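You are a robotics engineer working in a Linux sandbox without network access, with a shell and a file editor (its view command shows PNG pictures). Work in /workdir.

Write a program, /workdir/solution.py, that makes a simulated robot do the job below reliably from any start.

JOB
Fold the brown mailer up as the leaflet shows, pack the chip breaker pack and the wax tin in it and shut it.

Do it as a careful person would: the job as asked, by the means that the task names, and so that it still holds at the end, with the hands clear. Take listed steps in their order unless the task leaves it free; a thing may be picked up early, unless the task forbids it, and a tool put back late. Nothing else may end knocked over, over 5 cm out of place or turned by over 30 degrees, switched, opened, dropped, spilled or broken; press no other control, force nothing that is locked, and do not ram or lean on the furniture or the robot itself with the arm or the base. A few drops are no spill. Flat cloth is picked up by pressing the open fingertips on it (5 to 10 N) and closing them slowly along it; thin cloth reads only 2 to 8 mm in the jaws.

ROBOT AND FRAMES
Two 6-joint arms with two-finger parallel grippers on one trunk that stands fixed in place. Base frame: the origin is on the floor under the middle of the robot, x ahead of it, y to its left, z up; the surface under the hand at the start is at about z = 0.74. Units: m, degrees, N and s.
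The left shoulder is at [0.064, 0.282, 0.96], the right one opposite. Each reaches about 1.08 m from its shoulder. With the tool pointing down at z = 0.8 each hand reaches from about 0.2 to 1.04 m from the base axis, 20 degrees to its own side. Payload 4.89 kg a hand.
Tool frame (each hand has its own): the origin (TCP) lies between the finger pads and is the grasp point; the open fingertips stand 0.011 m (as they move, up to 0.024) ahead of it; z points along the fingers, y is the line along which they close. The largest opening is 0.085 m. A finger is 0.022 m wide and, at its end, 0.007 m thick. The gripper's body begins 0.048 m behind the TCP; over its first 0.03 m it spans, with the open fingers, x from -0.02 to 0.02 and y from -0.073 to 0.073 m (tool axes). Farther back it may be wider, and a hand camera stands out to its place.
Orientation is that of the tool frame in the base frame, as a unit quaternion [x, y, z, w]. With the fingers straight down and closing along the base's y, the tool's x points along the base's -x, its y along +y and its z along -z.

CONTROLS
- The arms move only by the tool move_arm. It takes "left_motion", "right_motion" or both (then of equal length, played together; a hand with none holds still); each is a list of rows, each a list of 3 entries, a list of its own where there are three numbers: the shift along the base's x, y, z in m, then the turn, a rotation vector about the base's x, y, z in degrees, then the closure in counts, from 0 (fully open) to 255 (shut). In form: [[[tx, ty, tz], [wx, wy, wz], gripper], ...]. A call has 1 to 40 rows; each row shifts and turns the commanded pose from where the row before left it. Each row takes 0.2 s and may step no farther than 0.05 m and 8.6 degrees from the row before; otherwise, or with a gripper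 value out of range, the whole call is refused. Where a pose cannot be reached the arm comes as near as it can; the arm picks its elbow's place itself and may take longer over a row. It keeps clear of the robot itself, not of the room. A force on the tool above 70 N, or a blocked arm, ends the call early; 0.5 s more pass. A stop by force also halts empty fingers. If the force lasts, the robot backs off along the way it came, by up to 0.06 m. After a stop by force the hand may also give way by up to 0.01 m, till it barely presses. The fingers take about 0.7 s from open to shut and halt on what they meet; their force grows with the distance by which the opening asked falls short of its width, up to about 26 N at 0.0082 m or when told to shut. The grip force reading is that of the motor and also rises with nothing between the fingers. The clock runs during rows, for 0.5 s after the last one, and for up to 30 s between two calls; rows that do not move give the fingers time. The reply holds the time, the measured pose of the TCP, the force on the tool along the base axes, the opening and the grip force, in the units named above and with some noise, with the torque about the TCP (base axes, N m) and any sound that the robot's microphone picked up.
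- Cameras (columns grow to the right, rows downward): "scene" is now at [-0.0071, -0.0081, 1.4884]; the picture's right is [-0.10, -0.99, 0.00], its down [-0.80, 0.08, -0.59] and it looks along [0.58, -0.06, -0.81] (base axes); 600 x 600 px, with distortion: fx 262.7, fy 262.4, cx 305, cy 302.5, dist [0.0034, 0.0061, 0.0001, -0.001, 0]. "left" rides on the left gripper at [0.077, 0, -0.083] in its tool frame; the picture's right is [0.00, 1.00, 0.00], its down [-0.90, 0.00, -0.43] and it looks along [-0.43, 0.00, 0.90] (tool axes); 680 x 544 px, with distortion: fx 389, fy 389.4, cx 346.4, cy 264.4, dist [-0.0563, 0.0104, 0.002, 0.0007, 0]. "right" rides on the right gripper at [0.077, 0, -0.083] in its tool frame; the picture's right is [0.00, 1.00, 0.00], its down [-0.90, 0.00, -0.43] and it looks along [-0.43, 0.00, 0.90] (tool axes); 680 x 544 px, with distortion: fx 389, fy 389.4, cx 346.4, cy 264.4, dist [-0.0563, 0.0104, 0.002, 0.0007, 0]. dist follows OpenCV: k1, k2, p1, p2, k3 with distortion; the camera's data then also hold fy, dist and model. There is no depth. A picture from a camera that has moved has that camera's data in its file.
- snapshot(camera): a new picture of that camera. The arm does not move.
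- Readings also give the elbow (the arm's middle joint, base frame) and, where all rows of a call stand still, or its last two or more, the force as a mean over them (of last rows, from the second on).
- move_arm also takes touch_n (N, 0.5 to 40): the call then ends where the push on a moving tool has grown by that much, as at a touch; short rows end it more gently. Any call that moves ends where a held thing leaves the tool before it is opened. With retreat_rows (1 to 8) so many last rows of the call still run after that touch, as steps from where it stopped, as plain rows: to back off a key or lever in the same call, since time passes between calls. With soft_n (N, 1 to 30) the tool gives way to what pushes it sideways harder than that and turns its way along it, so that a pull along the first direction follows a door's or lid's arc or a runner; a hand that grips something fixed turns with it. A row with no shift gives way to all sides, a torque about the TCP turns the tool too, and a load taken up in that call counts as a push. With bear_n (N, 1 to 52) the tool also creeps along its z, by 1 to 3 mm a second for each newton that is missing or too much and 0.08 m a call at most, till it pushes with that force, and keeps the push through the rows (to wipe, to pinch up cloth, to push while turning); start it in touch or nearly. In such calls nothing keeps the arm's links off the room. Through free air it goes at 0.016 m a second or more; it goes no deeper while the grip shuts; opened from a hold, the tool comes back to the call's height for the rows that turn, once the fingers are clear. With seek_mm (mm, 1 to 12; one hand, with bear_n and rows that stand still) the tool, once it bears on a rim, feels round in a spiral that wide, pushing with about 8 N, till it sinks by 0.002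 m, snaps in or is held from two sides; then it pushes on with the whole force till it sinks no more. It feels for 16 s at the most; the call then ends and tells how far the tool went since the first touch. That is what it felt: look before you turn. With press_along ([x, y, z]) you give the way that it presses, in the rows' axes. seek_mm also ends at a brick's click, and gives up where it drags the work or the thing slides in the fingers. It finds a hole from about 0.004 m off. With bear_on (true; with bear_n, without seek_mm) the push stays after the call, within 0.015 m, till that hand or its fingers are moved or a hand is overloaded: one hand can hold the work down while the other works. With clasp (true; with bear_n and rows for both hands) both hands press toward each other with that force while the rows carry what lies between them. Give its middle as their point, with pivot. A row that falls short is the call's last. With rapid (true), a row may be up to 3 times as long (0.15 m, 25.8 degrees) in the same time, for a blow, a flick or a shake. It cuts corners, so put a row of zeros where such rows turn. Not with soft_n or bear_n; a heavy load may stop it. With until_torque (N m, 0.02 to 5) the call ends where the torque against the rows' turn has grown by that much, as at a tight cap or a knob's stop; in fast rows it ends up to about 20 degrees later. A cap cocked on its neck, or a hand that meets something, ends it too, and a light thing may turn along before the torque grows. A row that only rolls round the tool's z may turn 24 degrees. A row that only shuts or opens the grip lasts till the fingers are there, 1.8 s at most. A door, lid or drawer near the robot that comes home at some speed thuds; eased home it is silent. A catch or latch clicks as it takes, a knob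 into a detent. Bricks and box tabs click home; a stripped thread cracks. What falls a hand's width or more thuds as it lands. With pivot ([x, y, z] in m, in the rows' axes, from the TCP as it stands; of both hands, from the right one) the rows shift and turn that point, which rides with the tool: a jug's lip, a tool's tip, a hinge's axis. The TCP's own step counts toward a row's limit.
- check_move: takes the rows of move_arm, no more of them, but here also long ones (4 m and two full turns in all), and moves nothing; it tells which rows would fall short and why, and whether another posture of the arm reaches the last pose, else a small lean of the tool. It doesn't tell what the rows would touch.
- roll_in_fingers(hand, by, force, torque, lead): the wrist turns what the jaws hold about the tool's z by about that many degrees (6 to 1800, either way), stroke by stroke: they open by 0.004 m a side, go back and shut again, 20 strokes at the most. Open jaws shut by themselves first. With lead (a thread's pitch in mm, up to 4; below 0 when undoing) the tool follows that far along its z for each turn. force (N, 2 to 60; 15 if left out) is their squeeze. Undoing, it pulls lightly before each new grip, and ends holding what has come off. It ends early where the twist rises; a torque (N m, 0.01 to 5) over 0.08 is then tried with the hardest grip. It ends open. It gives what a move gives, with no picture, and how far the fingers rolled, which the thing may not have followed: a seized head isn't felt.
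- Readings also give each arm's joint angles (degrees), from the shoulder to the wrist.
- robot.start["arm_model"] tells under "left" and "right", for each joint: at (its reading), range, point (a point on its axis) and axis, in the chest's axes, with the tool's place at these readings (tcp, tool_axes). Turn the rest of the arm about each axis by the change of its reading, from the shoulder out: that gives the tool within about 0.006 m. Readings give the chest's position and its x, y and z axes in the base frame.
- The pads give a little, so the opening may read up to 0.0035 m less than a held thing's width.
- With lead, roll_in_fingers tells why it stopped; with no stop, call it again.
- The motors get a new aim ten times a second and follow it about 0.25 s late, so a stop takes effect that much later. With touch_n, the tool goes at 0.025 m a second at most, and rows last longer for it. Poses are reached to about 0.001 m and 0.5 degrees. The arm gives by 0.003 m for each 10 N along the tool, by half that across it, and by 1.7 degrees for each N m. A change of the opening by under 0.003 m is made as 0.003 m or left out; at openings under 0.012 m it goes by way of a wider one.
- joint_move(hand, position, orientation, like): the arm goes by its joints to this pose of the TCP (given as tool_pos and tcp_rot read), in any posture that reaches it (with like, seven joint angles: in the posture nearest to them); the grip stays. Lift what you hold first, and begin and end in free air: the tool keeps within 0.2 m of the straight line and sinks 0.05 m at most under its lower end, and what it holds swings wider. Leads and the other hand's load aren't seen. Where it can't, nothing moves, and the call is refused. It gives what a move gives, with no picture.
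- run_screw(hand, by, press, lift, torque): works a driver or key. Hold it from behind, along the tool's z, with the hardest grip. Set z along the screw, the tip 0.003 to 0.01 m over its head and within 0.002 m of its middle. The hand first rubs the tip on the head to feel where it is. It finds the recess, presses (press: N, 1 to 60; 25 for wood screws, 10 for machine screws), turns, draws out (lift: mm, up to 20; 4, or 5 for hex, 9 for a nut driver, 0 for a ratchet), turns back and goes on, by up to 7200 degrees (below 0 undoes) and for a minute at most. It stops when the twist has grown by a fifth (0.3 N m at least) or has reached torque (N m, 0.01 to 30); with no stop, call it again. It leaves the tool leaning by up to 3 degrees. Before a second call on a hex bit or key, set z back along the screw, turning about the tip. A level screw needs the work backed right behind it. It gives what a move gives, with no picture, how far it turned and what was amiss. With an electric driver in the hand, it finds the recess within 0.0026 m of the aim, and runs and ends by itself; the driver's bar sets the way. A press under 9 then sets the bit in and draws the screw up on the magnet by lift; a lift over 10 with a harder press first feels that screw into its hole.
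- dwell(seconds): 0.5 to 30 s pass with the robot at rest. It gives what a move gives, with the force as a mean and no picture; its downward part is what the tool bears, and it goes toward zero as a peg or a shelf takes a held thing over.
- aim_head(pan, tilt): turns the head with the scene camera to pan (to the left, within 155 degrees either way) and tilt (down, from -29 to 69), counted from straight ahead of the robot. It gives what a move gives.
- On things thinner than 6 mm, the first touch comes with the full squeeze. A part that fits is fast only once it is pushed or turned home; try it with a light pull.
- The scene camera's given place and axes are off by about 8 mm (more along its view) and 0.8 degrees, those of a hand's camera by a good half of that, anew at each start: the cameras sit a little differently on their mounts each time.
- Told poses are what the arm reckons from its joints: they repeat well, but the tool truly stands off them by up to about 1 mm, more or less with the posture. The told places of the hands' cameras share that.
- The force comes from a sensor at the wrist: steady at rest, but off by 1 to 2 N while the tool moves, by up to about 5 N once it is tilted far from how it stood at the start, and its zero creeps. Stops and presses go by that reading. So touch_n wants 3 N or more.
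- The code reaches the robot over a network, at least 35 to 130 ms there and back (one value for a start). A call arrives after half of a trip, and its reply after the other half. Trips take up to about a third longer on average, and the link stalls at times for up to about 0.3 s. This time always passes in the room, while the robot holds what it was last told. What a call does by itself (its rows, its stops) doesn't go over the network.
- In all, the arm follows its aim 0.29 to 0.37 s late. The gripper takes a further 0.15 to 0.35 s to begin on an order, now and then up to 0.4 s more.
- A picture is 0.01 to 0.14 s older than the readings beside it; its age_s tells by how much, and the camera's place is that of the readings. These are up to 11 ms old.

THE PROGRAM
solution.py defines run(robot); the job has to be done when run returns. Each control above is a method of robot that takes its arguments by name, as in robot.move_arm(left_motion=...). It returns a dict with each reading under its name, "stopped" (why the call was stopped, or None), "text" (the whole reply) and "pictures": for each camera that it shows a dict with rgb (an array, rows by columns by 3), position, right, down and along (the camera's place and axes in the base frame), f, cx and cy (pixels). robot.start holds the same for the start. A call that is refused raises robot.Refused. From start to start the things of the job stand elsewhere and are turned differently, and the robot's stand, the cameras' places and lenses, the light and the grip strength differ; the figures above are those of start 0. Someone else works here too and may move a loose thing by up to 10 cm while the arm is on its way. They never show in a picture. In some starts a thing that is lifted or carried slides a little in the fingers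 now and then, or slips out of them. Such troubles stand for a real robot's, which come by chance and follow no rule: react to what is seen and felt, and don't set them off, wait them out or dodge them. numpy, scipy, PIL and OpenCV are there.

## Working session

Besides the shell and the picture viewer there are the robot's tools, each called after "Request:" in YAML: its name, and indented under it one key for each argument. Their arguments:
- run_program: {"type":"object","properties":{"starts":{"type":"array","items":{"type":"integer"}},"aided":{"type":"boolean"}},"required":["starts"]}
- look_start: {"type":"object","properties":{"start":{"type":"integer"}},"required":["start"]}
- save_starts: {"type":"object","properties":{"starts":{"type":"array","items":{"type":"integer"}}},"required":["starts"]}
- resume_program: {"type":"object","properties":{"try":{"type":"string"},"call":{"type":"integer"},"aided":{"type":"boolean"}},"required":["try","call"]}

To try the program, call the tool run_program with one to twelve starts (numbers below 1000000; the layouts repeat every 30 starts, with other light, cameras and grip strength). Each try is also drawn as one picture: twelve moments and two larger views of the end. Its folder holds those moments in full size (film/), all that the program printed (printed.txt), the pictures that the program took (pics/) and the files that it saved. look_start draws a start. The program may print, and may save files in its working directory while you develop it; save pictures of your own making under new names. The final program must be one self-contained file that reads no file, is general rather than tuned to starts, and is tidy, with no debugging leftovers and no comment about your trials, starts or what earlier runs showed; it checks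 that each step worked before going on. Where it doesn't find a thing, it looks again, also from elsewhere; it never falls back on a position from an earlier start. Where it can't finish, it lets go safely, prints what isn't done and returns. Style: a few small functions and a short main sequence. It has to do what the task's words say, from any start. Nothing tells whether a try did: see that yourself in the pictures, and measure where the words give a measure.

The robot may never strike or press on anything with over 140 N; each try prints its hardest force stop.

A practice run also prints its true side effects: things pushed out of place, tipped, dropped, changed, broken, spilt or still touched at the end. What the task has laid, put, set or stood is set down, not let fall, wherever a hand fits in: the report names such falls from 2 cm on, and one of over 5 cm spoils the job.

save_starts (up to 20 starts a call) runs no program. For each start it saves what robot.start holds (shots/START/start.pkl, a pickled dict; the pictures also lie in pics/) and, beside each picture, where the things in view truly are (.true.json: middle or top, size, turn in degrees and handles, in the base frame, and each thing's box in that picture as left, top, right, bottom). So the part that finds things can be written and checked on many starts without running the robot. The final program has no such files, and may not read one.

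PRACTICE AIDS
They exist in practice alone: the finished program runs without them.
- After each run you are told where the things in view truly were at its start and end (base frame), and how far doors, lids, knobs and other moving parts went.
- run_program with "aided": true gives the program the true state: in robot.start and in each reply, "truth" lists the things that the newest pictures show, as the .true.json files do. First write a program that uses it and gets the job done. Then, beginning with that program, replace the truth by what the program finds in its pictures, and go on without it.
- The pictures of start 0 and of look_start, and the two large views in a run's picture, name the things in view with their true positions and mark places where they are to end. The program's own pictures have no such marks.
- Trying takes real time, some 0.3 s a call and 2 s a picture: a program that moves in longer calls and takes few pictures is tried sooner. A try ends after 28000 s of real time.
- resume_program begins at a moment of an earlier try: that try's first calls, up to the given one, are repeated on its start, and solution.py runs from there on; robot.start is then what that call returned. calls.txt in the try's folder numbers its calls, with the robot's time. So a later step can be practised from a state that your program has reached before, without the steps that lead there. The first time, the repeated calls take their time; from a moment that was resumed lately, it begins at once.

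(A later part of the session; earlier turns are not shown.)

```bash
cd /workdir && sed -n 330,620p src/e_steps.py
```

```text
    thickness = latch(bench, side)
    if 6 < thickness < 12:
        bench.move(side, *[astride(side, 95, 75)] * 2)
        bench.move(side, astride(side, 95, 64), astride(side, 95, 51), step=4)
        bench.move(side, astride(side, 95, 75))
    verify(bench, side, {outer: 82}, {outer: 90, top: 92, inner: 87})
    if not 6 < thickness < 12:
        raise Trouble(f"the {NAME[side]} wall is {thickness:.0f} mm thick")
    for panel in ("front wall", "back wall", NAME[side] + " front ear", NAME[side] + " back ear"):
        bench.mailer.state[panel] = 90


# ---------------------------------------------------------------- packing

def place_of(bench, thing):
    """Where the thing's underside is in the mailer's frame, and how it is turned there."""
    return bench.to_box(Pose(*thing.frame(), 0)).point, thing.state["yaw"] - bench.mailer.state["yaw"]


def in_box(point):
    return abs(point[0]) < 90 and abs(point[1]) < 60


def side_of(bench, thing):
    thing.state["z"] = TABLE
    bench.find(thing)
    return RIGHT if place_of(bench, thing)[0][0] > 0 else LEFT


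def spot(bench, side, thing, pose, place=None):
    """Look from `pose` for the thing, square to the box near `place` or else round where it was; gives its place."""
    view = bench.view_from(side, pose)
    if place:
        thing.state.update(zip("xyz", bench.mailer.point(*place)), yaw=bench.mailer.state["yaw"])
    else:
        search(thing, view, thing.point(0, 0, 0), 130, range(0, 180, 5))
    if not match_label(thing, view, 50):
        raise Trouble(f"the {thing.name} is not where it should be")
    return place_of(bench, thing)[0]


def grip_on(bench, side, thing):
    """The pose with open fingers round the thing; a round one is taken with the camera towards the robot."""
    point, yaw = place_of(bench, thing)
    rot = tool(-90 if thing is bench.tin else (side * yaw + 120) % 180 - 120, side=side)
    return tip(point + thing.grip_height * UP, rot, thing.width).opened(thing.width + (12 if in_box(point) else 24))


def pick(bench, side, thing):
    """Home in on the thing with the hand's camera, and shut the fingers on it."""
    if not in_box(place_of(bench, thing)[0]):
        bench.move(side, beside(side, grip_on(bench, side, thing), 220))
        for above in (150, 90):
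            spot(bench, side, thing, grip_on(bench, side, thing).shift(0, -above / 4, above))
    grip = grip_on(bench, side, thing)
    bench.move(side, grip.shift(0, -15, 80), grip.shift(0, 0, 55), grip.shift(0, 0, 40))
    if bench.move(side, grip, touch=12):
        raise Trouble(f"the fingers came down on the {thing.name}")
    bench.move(side, grip.opened(0))
    return grip.opened(0)


def carry(bench, side, thing, *poses, step=30, touch=None):
    bench.move(side, *poses, step=step, touch=touch)
    if abs(bench.measured(side).width - thing.width) > 5:
        raise Trouble(f"the {thing.name} is not well held")


def let_go(bench, side, thing, play):
    here = bench.aimed(side).opened(thing.width + play)
    bench.move(side, here)
    bench.move(side, here.shift(0, 0, 60), here.shift(0, -30, 85), step=20)


def put_down(bench, side, thing, grip):
    """Set the held thing down, with the hand at `grip`; the way leads high over the walls."""
    here = bench.measured(side).opened(0)
    high = here.shift(0, -30, max(60, 160 - here.point[2]))
    way = [beside(side, pose, 160) for pose in (high, grip) if not in_box(grip.point)]
    bench.move(side, here.shift(0, 0, 50), high, *way, grip.shift(0, 0, 130), grip.shift(0, 0, 60))
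    bench.move(side, grip, touch=8)
    let_go(bench, side, thing, 24)


def clear_away(bench):
    """Set the tin and the pack farther off if they lie close behind a side flap."""
    def merit(place):
        there = bench.mailer.point(*place)[:2]
        reach = np.linalg.norm(there - bench.shoulders[side][:2])
        return min(bench.room(there[None, None]).item(), 90) * (320 < reach < 850) - np.linalg.norm(place - point) / 10

    for thing in (bench.tin, bench.breakers):
        side = side_of(bench, thing)
        point, _ = place_of(bench, thing)
        if abs(point[0]) < 240 and point[1] < 120:
            place = max((vec(u * side, v, 0) for u in range(300, 381, 20) for v in range(-60, 241, 20)), key=merit)
            if merit(place) > 40:
                put_down(bench, side, thing, pick(bench, side, thing).shift(place - point))
                bench.room = survey(bench.mailer, bench.find(bench.mailer))


def lay_in(bench, side, thing, rot, level):
    """Bring the held thing up beside the box, see how it sits in the fingers, and lower it in to `level`."""
    def over(u, v, z):
        return tip((u, v, z + thing.grip_height), rot, thing.width).opened(0)

    grip = bench.aimed(side)
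    waiting = (0 if in_box(grip.point) else 250 * side, -30, 80)
    hover = over(*waiting)
    carry(bench, side, thing, grip.shift(0, 0, 15), grip.shift(0, 0, 50), grip.shift(0, -10, 80))
    carry(bench, side, thing, *[beside(side, grip, hover.point[2])] * bool(waiting[0]), hover)
    along = rot.apply([1, 0, 0])
    off = along * (along @ (spot(bench, side, thing, hover, waiting) - waiting))
    carry(bench, side, thing, over(0, -30, 80).shift(-off))
    carry(bench, side, thing, *(over(0, v, z).shift(-off) for v, z in ((-20, 72), (-2, 67), (-2, level + 18))), step=10)
    carry(bench, side, thing, over(0, -2, level).shift(-off), touch=12)
    if bench.measured(side).point[2] > over(0, -2, level + 8).point[2]:
        raise Trouble(f"the {thing.name} does not go down into the box")


def centre(bench, side, thing, rot, level, leeway):
    """See that the thing lies in the middle of the box, clear of the wings' way, or push it there."""
    for _ in range(3):
        point = spot(bench, side, thing, Pose(vec(0, -32, 122), rot, 80), (0, 0, level))
        if (np.abs(point[:2]) < leeway).all():
            return
        top = tip(point + thing.height * UP, tool(side=side))
        bench.move(side, top.shift(0, -20, 90), top.shift(0, 0, 50))
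        press(bench, side, top, 5)
        middle = bench.aimed(side).shift(-point[0], -point[1], 0)
        bench.move(side, middle, middle.shift(0, 0, 10), step=4)
        bench.move(side, middle.shift(0, 0, 50), middle.shift(0, -20, 90))
    raise Trouble(f"the {thing.name} does not stay in the middle of the box")


def pack(bench, thing, level, camera, drop, play, leeway):
    """Lay the thing in the box at height `level`, at most `leeway` (u, v) off the middle.

    The hand has its camera at the bearing `camera`; it opens by `play`, with the thing `drop` over its level.
    """
    side = side_of(bench, thing)
    rot = tool(camera, side=side)
    bench.look(-side)
    hold(bench, -side, tip((-95 * side, -5, 62), tool(-90, 30, 0, -side)), (-20 * side, 0, 100), (0, 0, 20))
    if in_box(place_of(bench, thing)[0]):
        bench.move(side, Pose(vec(0, -40, 200), rot, 0))
        centre(bench, side, thing, rot, level, (5, 5))
    grip = pick(bench, side, thing)
    try:
        lay_in(bench, side, thing, rot, level + drop)
    except Trouble:
        if bench.measured(side).width > 5:
            put_down(bench, side, thing, grip)
        raise
    let_go(bench, side, thing, play)
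    centre(bench, side, thing, rot, level, leeway)


def pack_breakers(bench):
    pack(bench, bench.breakers, level=3, camera=0, drop=3, play=7, leeway=(5, 10))


def pack_tin(bench):
    pack(bench, bench.tin, level=19, camera=-90, drop=-2, play=16, leeway=(20, 12))


# ---------------------------------------------------------------- the lid

def fold_wing(bench, side):
    def wing(a):
        along, normal = vec(side * cos(a), -sin(a), 0), vec(side * sin(a), cos(a), 0)
        rot = tool(-90, np.interp(a, (0, 90, 160), (30, 22, 10)), np.interp(a, (0, 90, 160), (12, -12, -25)), side)
        crease = vec(87 * side, 54 - np.interp(a, (0, 20, 150), (0, 7, -7)), 105)
        return against(crease + 40 * along + 1.5 * normal, normal, rot)

    panel = NAME[side] + " wing"
    hold(bench, -side, tip((0, -5, 36), tool(0, 25, -16, -side)), (-20 * side, -50, 130), (0, -8, 50))
    bench.move(side, wing(-20).shift(70 * side, -40, 80), wing(-20).shift(60 * side, 10, 10),
               wing(0).shift(10 * side, 22, 0))
    bench.move(side, *map(wing, (*range(0, 100, 9), *range(106, 163, 7))))
    bench.wait(8)
    bench.move(side, *map(wing, range(150, 80, -15)), wing(85).shift(20 * side, 0, 0),
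               wing(85).shift(60 * side, -20, 60))
    verify(bench, side, {panel: 86}, {panel: 96})


def hold_wall(bench):
    """Bear on the outer edge of the left wall with both fingers, clear of the lid's way."""
    bench.look(LEFT)
    hold(bench, LEFT, tip((-103, -8, 60.5), tool(0, 30, 0, LEFT), 60), (-40, 0, 70), (0, 0, 20))


def on_tuck(lid, tuck, reach):
    """The point on the outside of the tuck, `reach` from its crease, with the lid `lid` above shut."""
    def along(a):
        return vec(0, -cos(a), sin(a))

    return vec(0, 54, 60.5) + 104.6 * along(lid) + reach * along(lid - tuck) + 1.5 * along(lid - tuck + 90)


def bend_tuck(bench):
    """Press the tuck over by its top edge; it is to stay springy, as that keeps the lid shut."""
    def edge(a):
        point = on_tuck(np.interp(a, (0, 30), (93, 89)), a, 52.4)
        return tip(point + (0, 3, -np.interp(a, (40, 85), (3, 1))), tool())

    def face(lid, a):
        return corner(on_tuck(lid, a, 38), tool())

    hold_wall(bench)
    bench.move(RIGHT, edge(0).shift(120, -40, 50), edge(0).shift(0, 0, 15), edge(0).shift(0, 0, 6))
    bench.move(RIGHT, edge(0), step=3)
    bench.move(RIGHT, *map(edge, (*range(5, 60, 5), *range(60, 85, 6))))
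    bench.move(RIGHT, face(88, 90), face(82, 92), face(78, 95), step=5)
    bench.wait(3)
    bench.move(RIGHT, face(88, 70), face(88, 40), tip((0, 20, 240), tool()), step=20)
    verify(bench, RIGHT, {"tuck": 35}, {"tuck": 52})


def shut_lid(bench):
    """Straddle the lid and the tuck, pinch the tuck in past the front wall, and push the lid home."""
    def lid_point(lid, back):
        return vec(0, 54, 60.5) + (104.6 - back) * vec(0, -cos(lid), sin(lid)) + 1.5 * vec(0, sin(lid), cos(lid))

    def on_lid(lid, back, lean, width):
        return tip(lid_point(lid, back) - width / 2 * vec(0, cos(lean), sin(lean)), tool(0, 0, -lean), width)

    def wedge(lid, tuck):
        back = np.interp(tuck, (35, 113), (15, 42))
        _, v, z = lid_point(lid, back) - on_tuck(lid, tuck, 36)
        return on_lid(lid, back, np.degrees(np.arctan2(z, v)), np.hypot(v, z))

    def home(lid):
        back, lean = np.interp(lid, (0, 24), (36, 42)), np.interp(lid, (0, 24), (-4, 26))
        return on_lid(lid, back, lean, wedge(24, 117).width)

    hold_wall(bench)
    wide = on_lid(90, 15, 0, 85).shift(0, 12, 0)
    bench.move(RIGHT, wide.shift(0, 0, 95), wide)
    bench.move(RIGHT, *(on_lid(lid, 15, np.interp(lid, (40, 60), (-13, 0)), 85) for lid in range(88, 39, -4)))
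    bench.move(RIGHT, *(wedge(40, tuck) for tuck in (35, 35, 45, 55, 65, 75, 85, 95, 103, 110, 117)), step=3)
    bench.move(RIGHT, *(wedge(lid, 117) for lid in (36, 32, 28, 24)), *map(home, (*range(22, -1, -2), -3)), step=3)
    bench.wait(8)
    gap = bench.measured(RIGHT).point[2] - home(0).point[2]
    bench.move(RIGHT, bench.aimed(RIGHT).shift(0, 0, 25), step=5)
    verify(bench, RIGHT, {"lid": 84, "left wing": 60, "right wing": 60}, {"lid": 90, "tuck": 90})
    if gap > 5:
        raise Trouble("the lid does not go all the way down")


# ---------------------------------------------------------------- the job

STEPS = [(make_room,), (calibrate,), (clear_away,),
         (break_back_crease,), (raise_front_wall,), (raise_back_wall,), (set_back_wall,),
         (make_room_at_sides,), (fold_ears, RIGHT), (fold_ears, LEFT),
         (raise_side, LEFT), (lock_side, LEFT), (raise_side, RIGHT), (lock_side, RIGHT),
         (pack_breakers,), (pack_tin,),
         (fold_wing, LEFT), (fold_wing, RIGHT), (bend_tuck,), (shut_lid,)]


def attempt(bench, step, *arguments):
    """Do a step; after trouble take the hands away, and try again."""
    for _ in range(4):
        try:
            return step(bench, *arguments)
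        except Trouble as trouble:
            print(f"{step.__name__}: {trouble}")
            lost = isinstance(trouble, Lost)
        finally:
            for side in sorted(NAME, key=lambda side: bool(bench.exits[side])):
                bench.withdraw(side)
        for side in NAME:
            bench.settle(side)
        if lost:
            bench.find(bench.mailer)
    raise GiveUp(f"{step.__name__} keeps failing")


def run(robot):
    bench = Bench(robot)
    for number, step in enumerate(STEPS):
        try:
            attempt(bench, *step)
        except (GiveUp, Trouble, robot.Refused) as reason:
            print(f"Stopped: {reason}. Not done:", ", ".join(step.__name__ for step, *_ in STEPS[number:]))
            return
    print("The mailer is folded, packed and shut.")
```

```bash
cd /workdir; cat dev/v.sh dev/l.sh dev/crown.py
```

```text
#!/bin/bash
# v.sh RUN FROMCALL TOCALL : verbose log
cd /workdir; G="runs/$1*"; [ -d runs/$1 ] && G=runs/$1; for d in $G; do [ -f $d/log.txt ] || continue; awk -v a=$2 -v b=$3 '/^#/{n=substr($1,2)+0; if(n>=a&&n<=b)print}' $d/vlog.txt | sed -E 's/ +/ /g; s/\[ /[/g; s/^(#[0-9]+) [a-z_]+:/\1 /; s/>(hold_floor|hold|verify|look):[0-9]+//g' | cut -c1-${W:-200}; done
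#!/bin/bash
# l.sh RUN FROM [N] : log of a run from step FROM
cd /workdir; G="runs/$1*"; [ -d runs/$1 ] && G=runs/$1; for d in $G; do [ -f $d/log.txt ] || continue; echo "--- $d"; sed -n "/^== ${2:-0} /,\$p" $d/log.txt | grep -v "TEXT \[\"[a-z]* joints" | sed -E 's/ +/ /g' | cut -c1-${W:-170} | head -${3:-60}; done
import re,sys,glob
for d in sorted(sum([glob.glob(f'/workdir/runs/{a}*') for a in sys.argv[1:]],[])):
    A={}; out=[]; k=0; side=None
    for l in open(d+'/vlog.txt'):
        m=re.match(r'== \d+ lock_side \((-?1)',l)
        if m: side='L' if m.group(1)=='-1' else 'R'; k=0
        elif l.startswith('=='): side=None
        A.update({a:int(b) for a,b in re.findall(r'(\w+)=(-?\d+)(?![\d(])',l)} if l.startswith('#') else {})
        if not side or not l.startswith('#'): continue
        h=re.search(' '+side.lower()+r' \[(.*?)\] F\[(.*?)\] w([\d.]+)',l)
        if not h: continue
        p=[float(x) for x in h.group(1).split()]; f=[float(x) for x in h.group(2).split()]; a='%d/%d/%d'%tuple(A.get(side+n,0) for n in('outwal','waltop','innwal'))
        if '>crown' in l:
            k+=1
            if k%4==2: out.append(f'\n{d[15:]:12s}{side} u{abs(p[0]):.0f} z{p[2]:.0f} {a}')
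            if k%4==3: out.append(f'| u{abs(p[0]):.1f} z{p[2]:.1f} F{f[0]*(1 if side=="R" else -1):.0f},{f[2]:.0f} {a} |')
            if k%4==0: out.append(a+' |')
        elif '>push' in l and 'hold' not in l: out.append(f'{f[2]:.0f}:{A.get(side+"waltop")}'+('*' if 'click' in l else ''))
    print(*out,end='')
```

```bash
cd /workdir && grep -n "lock_side\|STEP\|step" runs/050_start3/printed.txt | grep -v "^[0-9]*:#" | head -30 | cut -c1-200; grep -n "latch" runs/050_start3/printed.txt | cut -c1-330 | head -50
```

```text
1:lock_side: the right outer wall stands at only 53 degrees
2:lock_side: the right outer wall stands at only 53 degrees
```

```bash
cd /workdir && for s in 3 20 22 25; do echo "=== $s"; awk '/^== 13 /{p=1} /^== 14 /{p=0} p' runs/050_start$s/vlog.txt | grep -n "roll_in\|latch" | sed -E 's/ +/ /g; s/\[ /[/g; s/lock_side:[0-9]+>//' | cut -c1-260 | head -12; done
```

```text
=== 3
12:#269 roll_in:995 r [168.6 1.1 67.5] F[-0.6 -2.2 -0.3] w85.3 l [-11.1 -7.8 6.7] F[-5. -0.3 23.9] w0.0 Routwal=51
13:#270 roll_in:996 r [84.3 0.8 73.7] F[0.4 -1.7 0.8] w60.1 l [-11.1 -7.8 6.7] F[-4.7 -0.6 24.1] w0.0 Routwal=87
14:#271 roll_in:997 r [92.5 0.7 21.6] F[0.5 0.3 1.5] w28.8 l [-10.9 -7.8 6.7] F[-4.6 -0.5 24. ] w0.0 Rbacear=90 Rfroear=91 Rinnwal=70 Routwal=89 Rwaltop=92
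15:#272 latch:1008 r [95.1 0.9 22.5] F[-1.8 -0.4 6.2] w9.2 l [-11.1 -7.7 6.7] F[-4.3 0.2 23.5] w0.0 Rinnwal=119 Rwaltop=60
16:#273 latch:1010>push:597 r [95.2 1. 22.3] F[3. -8.9 42. ] w9.2 l [-11.1 -7.7 6.7] F[-3.6 1.6 23.2] w0.0 
17:#274 latch:1010>push:597 r [95.2 1.1 22.1] F[3.8 -10. 49.9] w9.2 l [-11.1 -7.7 6.7] F[-3.4 2.1 22.6] w0.0 Rinnwal=116 Rwaltop=63
18:#275 latch:1013 r [95.2 1.1 22. ] F[0.6 -5.2 8.7] w9.2 l [-11.1 -7.6 6.7] F[-4.1 -0. 23.3] w0.0 
19:#276 latch:1014 r [95. 0.5 23.5] F[-0. -0.2 -0.6] w35.9 l [-10.9 -7.7 6.7] F[-4.3 -0.4 24.1] w0.0 Rfroear=89 Rinnwal=91 Rwaltop=68
20:#277 latch:1015 r [95.9 0.6 76.7] F[0.6 -0.6 -0.9] w35.9 l [-10.9 -7.7 6.7] F[-4.6 0. 23.2] w0.0 Rbacear=88 Rinnwal=65 Routwal=52 Rwaltop=53
40:#297 roll_in:995 r [167.7 -0.5 68.7] F[0.2 -2.6 -0.4] w85.3 l [-11.2 -6.8 6.7] F[-5. -3.8 27.7] w0.0 Rinnwal=68 Routwal=52
41:#298 roll_in:996 r [83.5 0. 74.5] F[0.8 -2.3 0.6] w60.5 l [-11.2 -6.5 6.7] F[-4.4 -3.1 26.4] w0.0 Routwal=88
42:#299 roll_in:997 r [91.7 0.6 22. ] F[0.9 0.3 -0.3] w28.3 l [-11.1 -6.4 6.7] F[-4. -3. 26.4] w0.0 Rinnwal=89 Routwal=90 Rwaltop=73
=== 20
12:#242 roll_in:995 r [168. 0.3 68.1] F[-0.3 -1.4 1.2] w85.1 l [-13.1 -7. 6.2] F[-5. -3.5 27.6] w0.0 Routwal=52
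13:#243 roll_in:996 r [83.6 0.4 74. ] F[-0.1 -1.8 1.4] w60.5 l [-13.1 -6.9 6.2] F[-5.1 -2.6 26.7] w0.0 Routwal=89
14:#244 roll_in:997 r [91.7 0.4 21. ] F[-0.9 2.5 0.6] w30.1 l [-13. -6.8 6.2] F[-4.8 -2.1 27. ] w0.0 Rinnwal=64 Rwaltop=96
15:#245 latch:1008 r [96.1 0.5 22.4] F[3. -0.2 2.4] w9.1 l [-13.7 -7. 6.1] F[-7. -2.1 26.9] w0.0 Rinnwal=120 Rwaltop=60
16:#246 latch:1010>push:597 r [96.1 0.5 22.3] F[9.1 -7.6 41.8] w9.1 l [-13.7 -6.9 6.1] F[-6.8 -0.6 25.6] w0.0 
17:#247 latch:1010>push:597 r [95.7 0.4 20.8] F[8.7 -8.5 46.8] w9.1 l [-13.7 -6.9 6.1] F[-6.7 -0.3 25.3] w0.0 Rfroear=90 Rinnwal=104 Rwaltop=76
18:#248 latch:1010>push:597 r [95.7 0.6 20.2] F[10.2 -9.7 51.5] w9.1 l [-13.7 -6.8 6.1] F[-6.7 0.1 25.2] w0.0 Rinnwal=100 Rwaltop=81 heard: click, click
19: #248 heard: click, click latch:1010>push:597
20:#249 latch:1013 r [95.9 0.7 20.2] F[-0.3 1.1 1.7] w9.1 l [-13.6 -6.9 6.2] F[-6.8 -1.6 26.9] w0.0 
21:#250 latch:1014 r [95.8 0.4 19.7] F[-0.2 -0.8 -0.6] w36.0 l [-13.5 -6.8 6.2] F[-6.5 -1.7 26.5] w0.0 
22:#251 latch:1015 r [94.4 0. 76.8] F[0.1 -0.5 -0.7] w36.0 l [-13.5 -6.8 6.2] F[-6.7 -1.3 27. ] w0.0 
=== 22
12:#243 roll_in:995 r [167.7 2.1 67.6] F[0.8 0.5 -2. ] w85.1 l [-11.1 -9.6 6.7] F[-4.7 -4. 25.6] w0.0 Routwal=51
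13:#244 roll_in:996 r [83.2 1.9 73.8] F[1.9 1.1 -2.9] w60.4 l [-11.1 -9.3 6.7] F[-5.8 -3.2 24.7] w0.0 Rbacear=92 Rfroear=92 Routwal=89
14:#245 roll_in:997 r [79. 2. 33.8] F[0.4 0.4 -1. ] w43.5 Rinnwal=40 Rwaltop=89
15: STOP #245 stopped in row 16 (right hand): the held thing left the tool; the commanded pose is now the measured one roll_in:997
16:#246 roll_in:997 l [-11.1 -9.2 6.7] F[-4.8 -2.8 25.1] w0.0 
17:#247 roll_in:997 r [91.2 -0.1 22.2] F[-0.3 1.7 0.1] w30.0 l [-10.9 -9.2 6.7] F[-4.2 -2.6 24.6] w0.0 Rinnwal=61 Rwaltop=98
18:#248 latch:1008 r [95.6 0.7 24. ] F[3.2 -0.8 3.9] w9.1 l [-11.5 -8.9 6.7] F[-5.2 -3. 25.2] w0.0 Rbacear=90 Rfroear=90 Rinnwal=119 Rwaltop=60
19:#249 latch:1010>push:597 r [95.6 0.8 23.9] F[6.3 -9.5 42.2] w9.1 l [-11.4 -8.9 6.7] F[-3.5 -1.5 23.5] w0.0 
20:#250 latch:1010>push:597 r [95.4 1. 21.8] F[5.1 -9. 43. ] w9.7 l [-11.4 -8.8 6.7] F[-3.9 -0.8 23.6] w0.0 Rinnwal=101 Rwaltop=80 heard: click, click
21: #250 heard: click, click latch:1010>push:597
22:#251 latch:1010>push:597 r [95.5 1.2 21.2] F[3.7 -11.1 51.2] w9.7 l [-11.4 -8.8 6.7] F[-3.4 -0.7 23.6] w0.0 Rinnwal=99 Rwaltop=82
23:#252 latch:1013 r [95.6 1.2 21.1] F[0. 2.4 -5.9] w9.7 l [-11.4 -8.8 6.7] F[-4.7 -2.7 25.4] w0.0 
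=== 25
12:#266 roll_in:995 r [168. -0.5 68.2] F[-1. -0.2 -0.9] w85.3 l [-11.2 -7.4 6. ] F[-5.7 -2.5 26.3] w0.0 Routwal=51
13:#267 roll_in:996 r [83.9 0.3 73.7] F[-0.3 0.3 -0.2] w60.9 l [-11.1 -7.3 6. ] F[-5.9 -2.3 26.1] w0.0 Routwal=89
14:#268 roll_in:997 r [91.8 0.2 21.1] F[-1.7 1.1 -0.4] w30.9 l [-10.9 -7.2 6. ] F[-4.7 -1.9 25.8] w0.0 Rbacear=91 Rfroear=91 Rinnwal=61 Rwaltop=98
15:#269 latch:1008 r [96.6 0.4 22.5] F[3.8 0.9 4.7] w9.2 l [-10.9 -7.2 6. ] F[-5. -1.8 25.9] w0.0 Rbacear=90 Rfroear=90 Rinnwal=110 Rwaltop=70
16:#270 latch:1010>push:597 r [96.5 1.2 15.4] F[5.2 -2.5 22.1] w9.2 l [-10.9 -7.1 6. ] F[-4.5 -1.1 25.4] w0.0 Rinnwal=99 Rwaltop=81 heard: click, click
17: #270 heard: click, click latch:1010>push:597
18:#271 latch:1010>push:597 r [96.6 1.7 6.6] F[4.7 0.1 22.5] w9.2 l [-10.9 -7.1 6. ] F[-4.5 -1.2 25.3] w0.0 frowal=89
19:#272 latch:1013 r [96.6 1.6 6.4] F[-0.3 1.5 4.7] w9.2 l [-10.9 -7.2 6. ] F[-4.3 -1.7 25.9] w0.0 
20:#273 latch:1014 r [96.6 1.5 8. ] F[-0.1 1. -0.4] w36.4 l [-10.8 -7.1 6. ] F[-4.5 -1.4 25.9] w0.0 Rinnwal=98
21:#274 latch:1015 r [95.4 -0.6 77. ] F[0.2 1.1 -0.7] w36.4 l [-10.8 -7.1 6. ] F[-4.4 -1.4 25.6] w0.0 
```

```bash
cd /workdir && python3 dev/crown.py 048 049 | cut -c1-150; cat dev/spy.py | head -120
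```

```text
48_start11  L u106 z73 90/1/27 | u93.4 z63.7 F8,39 90/68/25 | 90/41/27 | 35:60 45:69 46:70 
48_start11  R u106 z72 90/3/27 | u93.9 z61.0 F-0,34 89/96/27 | 89/56/27 | 36:81* 37:83
48_start14  L u104 z72 90/4/25 | u90.5 z61.0 F2,30 90/94/25 | 90/55/25 | 24:82* 38:82 
48_start14  R u106 z72 90/3/25 | u93.3 z60.6 F1,36 90/96/25 | 90/57/25 | 34:82* 34:82
48_start17  L u105 z72 90/1/27 | u91.8 z61.1 F0,33 90/95/27 | 90/55/27 | 40:66 47:70 47:81* 48:84 48:86 
48_start17  R u105 z72 90/5/31 | u91.7 z60.9 F1,36 90/96/28 | 90/56/28 | 40:70 46:82* 47:84 47:86 48:88
48_start18  L u105 z71 90/1/26 | u92.5 z61.1 F-0,37 90/95/26 | 90/57/26 |
48_start24  L u105 z72 90/5/27 | u93.5 z63.0 F3,42 90/70/23 | 89/42/25 | 40:68 42:82* 44:84 45:86 
48_start24  R u106 z73 90/1/30 | u92.6 z60.9 F1,30 90/95/30 | 90/55/30 | 36:60 42:80* 46:80
48_start27  L u106 z71 90/1/26 | u93.8 z60.9 F0,32 90/95/26 | 90/56/26 | 32:67 44:82* 46:84 
48_start27  R u105 z72 90/5/29 | u91.6 z60.9 F0,31 90/95/29 | 90/56/29 | 37:60 44:80* 48:80 48:84
48_start28  L u105 z72 90/1/27 | u92.4 z61.5 F-0,27 90/94/27 | 90/55/27 | 34:64 42:81* 46:83 
48_start28  R u106 z72 90/1/26 | u93.9 z60.8 F1,31 90/96/26 | 90/56/26 | 36:65 44:82* 47:84 46:87
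48_start4   L u105 z72 90/1/25 | u91.9 z61.0 F-0,32 90/95/25 | 90/56/25 | 37:81* 44:82 44:85 
48_start4   R u105 z72 90/5/29 | u92.5 z61.0 F0,35 90/95/27 | 90/56/27 | 39:75 46:82* 46:82 47:85 47:85
48_start5   L u106 z72 90/1/26 | u92.9 z60.6 F0,34 90/96/26 | 90/56/26 | 30:82* 31:82 
48_start5   R u105 z72 90/6/32 | u90.7 z60.9 F-0,32 90/95/28 | 90/56/28 | 23:81* 34:81
49_start10  L u105 z73 90/4/25 | u91.1 z61.1 F1,28 90/94/25 | 90/55/25 | 29:81* 34:83 
49_start10  R u105 z72 90/6/30 | u92.0 z60.9 F1,32 90/96/27 | 90/56/27 | 36:80* 39:80 39:83
49_start12  L u107 z72 89/1/27 | u93.9 z60.9 F-1,33 89/94/27 | 89/55/27 | 40:63 45:81* 49:82 
49_start12  R u106 z72 90/1/26 | u93.5 z60.8 F0,32 90/95/26 | 90/55/26 | 37:80* 45:80 45:83 45:83
49_start13  L u105 z72 90/1/26 | u92.7 z63.6 F3,42 90/69/24 | 90/42/26 | 37:60 41:63 40:66 
49_start13  L u104 z71 45/43/67 | u91.9 z61.5 F3,40 53/29/92 | 55/39/67 | 34:60 41:63 41:65 
49_start13  L u103 z70 52/42/70 | u91.4 z60.8 F3,40 55/28/93 | 57/38/70 | 26:62 31:64 
49_start13  L u102 z70 52/42/71 | u89.7 z60.6 F2,40 57/26/94 | 57/38/71 | 34:60 40:63 40:66
49_start18  L u106 z72 89/1/26 | u93.3 z61.4 F0,37 89/93/26 | 89/55/26 | 26:82* 26:84 
49_start18  R u106 z72 90/4/26 | u92.4 z61.1 F1,34 90/94/26 | 90/55/26 | 27:81* 26:83
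49_start2   L u105 z73 90/5/28 | u91.6 z61.1 F0,34 90/95/26 | 90/55/26 | 24:81* 25:83 
49_start2   R u104 z72 90/5/28 | u91.7 z60.9 F1,33 90/96/26 | 90/56/26 | 25:80* 25:80
49_start4   L u104 z72 90/5/29 | u91.4 z60.8 F0,36 90/95/27 | 90/55/27 | 32:82* 33:82 
49_start4   R u106 z72 90/4/26 | u92.5 z61.0 F-0,33 90/95/26 | 90/55/26 | 40:80* 45:80 46:83 46:83
49_start6   L u105 z72 90/1/26 | u92.9 z60.8 F0,32 90/95/26 | 90/55/26 | 36:78 44:82* 44:84 
49_start6   R u105 z72 90/3/27 | u92.2 z61.0 F-1,31 90/94/27 | 90/55/27 | 28:81* 44:81
49_start8   L u105 z72 90/1/27 | u92.7 z63.6 F4,39 90/68/27 | 90/41/27 | 24:69 24:72 
49_start8   R u104 z72 90/1/26 | u91.0 z60.5 F0,30 90/95/26 | 90/56/26 | 25:82* 27:82


# ================= development wrapper
import pickle, sys, traceback, time as _time
RESUME = None
FIRST, LAST = 0, 99
np.set_printoptions(precision=1, suppress=True, linewidth=250)
_log, _vlog = open('log.txt', 'w'), open('vlog.txt', 'w')
def L(*a):
    print(*a, file=_log, flush=True); print(*a, file=_vlog, flush=True)
def V(*a): print(*a, file=_vlog, flush=True)
def short(n): return ''.join(w[0].upper() if w in ('left', 'right') else w[:3] for w in n.split())
def where():
    f = sys._getframe(); out = []
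    while f:
        n = f.f_code.co_name
        if n in ('attempt', 'run', 'spy_attempt'): break
        if n not in ('where', 'g', 'send', 'move', 'move_both', 'spy_send', 'spy_look', 'spy_fit', 'note'): out.append(f'{n}:{f.f_lineno}')
        f = f.f_back
    return '>'.join(reversed(out))
_T0 = _time.time()
class Watchdog(Exception): pass
class Spy:
    def __init__(s, robot):
        s.r = robot; s.calls = RESUME['calls'] if RESUME else 0; s.start = dict(robot.start); s.Refused = robot.Refused
        s.off = {}; s.T = {}; s.now = {}; s.shown = {}; s.t = 0; s.pics = 0
        if RESUME: s.start.update(RESUME['start'])
        s.note(robot.start)
    def note(s, r):
        s.t = r.get('time', s.t); T = r.get('truth') or []
        s.now = {t['name']: t for t in T}
        for n, t in s.now.items():
            if 'now' not in t and 'inside' not in n and n in s.T and 'brace' not in n and 'strip' not in n:
                d = 1000 * (vec(*t['centre']) - s.T[n]['centre'])
                held = [h for h in ('left', 'right') if 'carry' in where() and abs(r.get(h + '_opening', 0) - 0.054) < 0.004 and n in ('wax tin', 'chip breaker pack') and np.linalg.norm(vec(*t['centre']) - r[h + '_tool_pos']) < 0.08]
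                if held:
                    R = Rotation.from_quat(r[held[0] + '_tcp_rot']); o = R.inv().apply(vec(*t['centre']) - r[held[0] + '_tool_pos']) * 1000
                    if np.linalg.norm(o - s.off.get(n, 99)) > 2.5 or t.get('tilt'): L(f'   inhand #{s.calls} {n}', o, 'tilt', t.get('tilt'))
                    s.off[n] = o
                elif np.linalg.norm(d) > 12 and not (n == 'brown mailer' and abs(d[2]) > 10): L(f'   MOVED #{s.calls} {n} by', d, 'yaw', t['yaw'] - s.T[n]['yaw'], 'tilt', t.get('tilt'), where())
        s.T.update(s.now)
    def __getattr__(s, name):
        f = getattr(s.r, name)
        def g(**k):
            if s.calls > 900 or _time.time() - _T0 > 4200: L('WATCHDOG', where()); raise Watchdog()
            r = f(**k); s.calls += 1; s.note(r); s.last = r
            if name == 'snapshot': s.pic = r['pictures'][k['camera']]
            return r
        return g
    def angles(s):
        return {n[13:].replace('lid wing', 'wing').replace('tuck flap', 'tuck'): t['now'] for n, t in s.T.items() if 'now' in t and n.startswith('brown')}
    def pose(s):
        T = s.now
        if 'brown mailer' not in T: return None
        m = T['brown mailer']; loc = {'front wall': (0, -54), 'back wall': (0, 54), 'left outer wall': (-98.3, 0), 'right outer wall': (98.3, 0)}
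        P = [((0, 0), m['centre'][:2])] + [(v, T['brown mailer ' + k]['pivot'][:2]) for k, v in loc.items() if 'brown mailer ' + k in T]
        a = np.array([p[0] for p in P]) / 1000; c = np.array([p[1] for p in P]); a0 = a - a.mean(0); c0 = c - c.mean(0); y0 = np.radians(m['yaw']); w = 0.01
        yaw = np.degrees(np.arctan2((a0[:, 0] * c0[:, 1] - a0[:, 1] * c0[:, 0]).sum() + w * np.sin(y0), (a0 * c0).sum() + w * np.cos(y0)))
        return vec(*(c.mean(0) - turn(UP, yaw).apply([*a.mean(0), 0])[:2]) * 1000, yaw)
    def changed(s):
        a = s.angles(); out = ' '.join(f'{short(k)}={v:.0f}' for k, v in sorted(a.items()) if abs(v - s.shown.get(k, 0)) > 1.5)
        s.shown.update({k: v for k, v in a.items() if abs(v - s.shown.get(k, 0)) > 1.5}); return out
_send, _look, _fit, _attempt, _run, _View = Hands.send, Bench.look, fit, attempt, run, View.__init__
def extra(b): return [l[:400] for l in b.reply['text'].split('\n') if not re.match(r'[\w ,]+: [-\[\d]|heard|\w+ joints allow', l) and 'joints allow' not in l]
def spy_send(b, rows, touch=None):
    done, stop = _send(b, rows, touch); s = b.robot; txt = ''
    for side in NAME:
        f = b.force(side)
        if side in rows[0] or np.linalg.norm(f) > 6:
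            m = b.measured(side); e = m.point - b.aimed(side).point
            txt += f' {NAME[side][0]} {(m.point + m.rot.apply([0, 0, finger_length(min(m.width, 85))]))} F{f} w{m.width:.1f}'
            er = np.degrees((m.rot * b.aimed(side).rot.inv()).magnitude())
            if not stop and (np.linalg.norm(e) > 4.5 or er > 3) and np.linalg.norm(f) < 6 and side in rows[0]: L(f'   SHORT #{s.calls} {NAME[side]}', e, f'{er:.0f}deg', where())
    heard = re.findall(r"heard:.*", b.reply['text'])
    V(f'#{s.calls} {where()}', re.sub(r'\s+', ' ', txt), s.changed(), *heard)
    if stop: (V if touch and 'held' not in stop else L)(f'   STOP #{s.calls} {stop[:150]}', where())
    elif extra(b): L('   TEXT', extra(b), where())
    if heard: L(f'   #{s.calls}', *heard, where())
    return done, stop
def spy_view(v, picture, mount, arms):
    _View(v, picture, mount, arms); v.src = dict(picture={k: x for k, x in picture.items() if k != 'rgb'}, arms=arms, call=SPY.calls); v.img = picture['rgb']
_agree = []
def spy_fit(thing, views, play, mounts=(), reaches=None, **k):
    before = dict(thing.state); a = _fit(thing, views, play, mounts, **({'reaches': reaches} if reaches else {}), **k); _agree.append(round(float(a), 2))
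    name = {'mailer': 'brown mailer'}.get(thing.name, thing.name); t = SPY.T.get(name); st = thing.state
    if t and thing.name != 'mailer':
        L(f'   fit {thing.name} #{SPY.calls} err', vec(st['x'], st['y']) - 1000 * vec(*t['centre'][:2]), f"{(st['yaw'] - t['yaw'] + 90) % 180 - 90:.0f} z {1000 * t['centre'][2] - 740:.0f} agree {a:.2f}", where()[-22:])
    elif thing.name != 'mailer': L(f'   fit {thing.name} #{SPY.calls} agree {a:.2f}')
    elif mounts or 'lid' not in play:
        p = SPY.pose(); L(f'   fit #{SPY.calls} at', vec(st['x'], st['y'], st['yaw']), 'err', None if p is None else vec(st['x'], st['y'], st['yaw']) - p, f'agree {a:.2f}', *[m for m, _ in mounts])
    return a
_label = match_label
def match_label(item, view, reach):
    ok = _label(item, view, reach); t = SPY.T.get(item.name); st = item.state
    L(f'   label {item.name} #{SPY.calls} ok {ok} err', t and vec(st['x'], st['y']) - 1000 * vec(*t['centre'][:2]), t and f"{(st['yaw'] - t['yaw'] + 90) % 180 - 90:.0f} z {1000 * t['centre'][2] - 740:.0f}", where()[-22:])
    return ok
def spy_look(b, side, expected=(), **k):
    before = dict(b.mailer.state); del _agree[:]
    try: return _look(b, side, expected, **k)
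    finally:
        st = b.mailer.state; p = SPY.pose(); a = SPY.angles(); e = None
        if p is not None: e = vec(st['x'], st['y'], st['yaw']) - p; e[:2] = turn(UP, -p[2]).apply([*e[:2], 0])[:2]
        L(f'   look {NAME[side][0]} #{SPY.calls} err', e, _agree, ' '.join(f"{short(k)}={st[k]:.0f}({a.get(k, np.nan):.0f})" for k in b.mailer.panels if k in st and (k in (expected or {}) or abs(st[k] - a.get(k, st[k])) > 7)))
        pickle.dump(dict(side=side, before=before, after=dict(st), expected=expected, true=p, angles=a, where=where()), open(f'look_{SPY.calls:03d}.pkl', 'wb'))
_view = Bench.view
def spy_bview(b, camera):
    v = _view(b, camera); cv2.imwrite(f'view_{SPY.calls:03d}.png', np.uint8(v.img)[..., ::-1])
    pickle.dump(dict(v.src, camera=camera, mount=b.mounts[camera].copy(), mailer=dict(b.mailer.state), pack=dict(b.breakers.state), tin=dict(b.tin.state), T=SPY.T, shoulders=b.shoulders), open(f'view_{SPY.calls:03d}.pkl', 'wb'))
    return v
FAULTS = {}
_carry, _count = carry, {}
def carry(bench, side, thing, *poses, **k):
    n = _count[thing.name] = _count.get(thing.name, 0) + 1
    f = FAULTS.get(SPY.key)
    if f and f[0] in thing.name and f[1] == n:
        L(f'!! FAULT {f} #{SPY.calls}'); a = bench.aimed(side); goal = poses[f[2]]
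        bench.move(side, *poses[:f[2]], goal.shift((a.point - goal.point) * f[3]), **k)
        bench.move(side, bench.aimed(side).opened(thing.width + 6)); bench.move(side, bench.aimed(side).opened(0)); poses = poses[f[2]:]
    _carry(bench, side, thing, *poses, **k)
def spy_attempt(b, step, *args):
```

```bash
cd /workdir && for d in runs/049_start2 runs/049_start10 runs/050_start23 runs/050_start26; do echo "=== $d"; awk '/^== 14 /{p=1} /^== 15 /{p=0} p' $d/vlog.txt | grep "lay_in\|pick\|MOVED\|label\|!!\|inhand" | sed -E 's/ +/ /g; s/\[ /[/g; s/pack_breakers:[0-9]+>pack:[0-9]+>//' | cut -c1-170 | sed -n 6,16p; done
```

```text
=== runs/049_start2
#264 pick:1078 r [91.9 -4.6 62.2] F[5.1 -5.8 28.7] w0.0 l [-253.9 196.4 54.4] F[-0.7 0.7 -1.2] w79.6 
#265 pick:1079 r [91.8 -4.4 62. ] F[5. -5.2 28.7] w0.0 l [-253.8 196.2 14.8] F[-0.5 0.7 -1.2] w79.6 
#266 pick:1081 r [91.8 -4.3 62. ] F[4.2 -3.5 26.6] w0.0 l [-253.8 196.1 8.3] F[-0.8 0.5 2.5] w55.1 
#267 lay_in:1130>carry:1086 l [-253.7 186.5 83.7] F[-0.4 1.2 -1.6] w0.0 
 STOP #267 stopped in row 5 (left hand): the held thing left the tool; the commanded pose is now the measured one lay_in:1130>carry:1086
#268 lay_in:1130>carry:1086 r [91.4 -4.1 62.1] F[4.1 -4.8 31.9] w0.0 
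#269 lay_in:1130>carry:1086 r [91.3 -4. 62.1] F[3.8 -4.4 32.1] w0.0 l [-254. 186.1 83.7] F[-0.1 1. -1.4] w0.0 
!! pack_breakers: the chip breaker pack is not well held
#281 pick:1074 r [92.4 -4.8 62.2] F[2.4 -7.3 28. ] w0.0 l [-250.5 170. 205.9] F[-0.4 0.7 -0.8] w79.3 
#282 pick:1076>spot:1055>view_from:646 r [92.3 -4.8 62.2] F[2.9 -5.8 26.8] w0.0 l [-250.5 164.5 164.8] F[-0.6 0.9 -1.1] w79.3 
 label chip breaker pack #283 ok True err [-0.4 -1.2] -1 z 8 :1060>match_label:1401
=== runs/049_start10
#272 pick:1078 r [90.8 -3.3 61.7] F[4.1 -3.5 25.9] w0.0 l [-312.2 177.6 54.3] F[-0.6 0.4 0.2] w78.9 
#273 pick:1079 r [90.7 -3.2 61.7] F[4.2 -3.9 26.2] w0.0 l [-311.3 177.5 14.1] F[-1.1 0.6 0.4] w78.9 
#274 pick:1081 r [90.5 -2.9 62. ] F[3.8 -3.4 26.8] w0.0 l [-311.5 177.1 7.2] F[-1.3 -0.1 0.5] w55.1 
 inhand #275 chip breaker pack [-1.6 -0. 19.6] tilt 0
#275 lay_in:1130>carry:1086 r [90.4 -2.8 62.1] F[3.7 -3. 26.2] w0.0 l [-312.3 167.4 87.6] F[-1.2 -0.1 -1. ] w55.1 
 MOVED #276 chip breaker pack by [-103. -70. -80.] yaw -40.0 tilt 0 lay_in:1132>carry:1086
#276 lay_in:1132>carry:1086 l [-250.4 2.9 83.4] F[-0.8 0.9 0. ] w0.0 
 STOP #276 stopped in row 11 (left hand): the held thing left the tool; the commanded pose is now the measured one lay_in:1132>carry:1086
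#277 lay_in:1132>carry:1086 r [90.3 -2.6 61.7] F[2.3 -6.1 30.8] w0.0 
#278 lay_in:1132>carry:1086 r [90.3 -2.5 61.7] F[2.5 -5.9 30.8] w0.0 l [-250.4 -30.6 84.2] F[-1.2 0.6 -0.3] w0.0 
!! pack_breakers: the chip breaker pack is not well held
=== runs/050_start23
#291 pick:1083 r [89.9 -3.3 62.3] F[5.6 -4.6 26.9] w0.0 l [-235.1 195. 54.7] F[0.4 1.1 -0.6] w79.6 
#292 pick:1084 r [89.8 -3.2 62.3] F[4.6 -3.8 26.4] w0.0 l [-234.7 195.3 14.4] F[0.8 0.6 -1.5] w79.6 
#293 pick:1086 r [89.7 -3.1 62.3] F[4.1 -3.2 25.7] w0.0 l [-234.7 195.1 8. ] F[0.4 -0.8 2.3] w55.4 
 inhand #294 chip breaker pack [-2.1 0.9 19.6] tilt 0
#294 lay_in:1137>carry:1433>carry:1091 r [89.6 -3. 62.3] F[3.8 -3. 26.6] w0.0 l [-234.6 185.1 87.7] F[0.7 0.8 -2.7] w55.4 
 MOVED #295 chip breaker pack by [-211. 10. -80.] yaw -116.0 tilt 0 lay_in:1138>carry:1433>carry:1091
#295 lay_in:1138>carry:1433>carry:1091 l [-249.6 -29.8 83.8] F[0.5 0.5 -1.2] w0.0 
 STOP #295 stopped in row 16 (left hand): the held thing left the tool; the commanded pose is now the measured one lay_in:1138>carry:1433>carry:1091
#296 lay_in:1138>carry:1433>carry:1091 r [89.6 -2.9 62. ] F[4. -4. 31.3] w0.0 
#297 lay_in:1138>carry:1433>carry:1091 r [89.5 -2.9 62. ] F[3.8 -4.5 32.2] w0.0 l [-249.6 -30.1 84. ] F[0.5 0.3 -1.2] w0.0 
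!! pack_breakers: the chip breaker pack is not well held
=== runs/050_start26
 MOVED #265 chip breaker pack by [-58. 13. 0.] yaw -6.0 tilt 0 pick:1083
#265 pick:1083 r [93.5 -2.5 62. ] F[4. -4.7 28.8] w0.0 l [-329.3 197.7 53.9] F[0.2 -0.7 0.1] w79.2 
 MOVED #266 chip breaker pack by [-26. 6. 0.] yaw 0.0 tilt 0 pick:1084
#266 pick:1084 r [93.4 -2.4 62. ] F[3.5 -3.5 27.1] w0.0 l [-329.2 197.9 16.1] F[-0.4 -0.7 4. ] w79.9 
#267 pick:1086 r [93.3 -2.4 62. ] F[4.1 -3.3 27.2] w0.0 l [-329.5 197.7 3.4] F[-1.1 -0.5 -0.2] w0.0 
#268 lay_in:1137>carry:1433>carry:1091 r [93.3 -2.4 62.1] F[3.3 -3.4 26.9] w0.0 l [-329.3 187.8 82.8] F[-0.1 -0.4 -1.5] w0.0 
!! pack_breakers: the chip breaker pack is not well held
#281 pick:1079 r [93.9 -3.1 61.8] F[6. -4.2 27.5] w0.0 l [-250. 108.4 207.6] F[-0.3 -1.3 0.5] w79.2 
#282 pick:1081>spot:1059>view_from:647 r [93.8 -3.1 61.8] F[5.7 -3.4 27.2] w0.0 l [-352.2 70.8 165. ] F[0.1 -0.4 0.1] w79.2 
 label chip breaker pack #283 ok True err [-1.3 1.4] -0 z 8 :1064>match_label:1409
#284 pick:1081>spot:1059>view_from:647 r [93.7 -3. 61.8] F[4.8 -3.2 26.7] w0.0 l [-357.6 94.2 105.1] F[-0. -1.1 0. ] w79.2 
```

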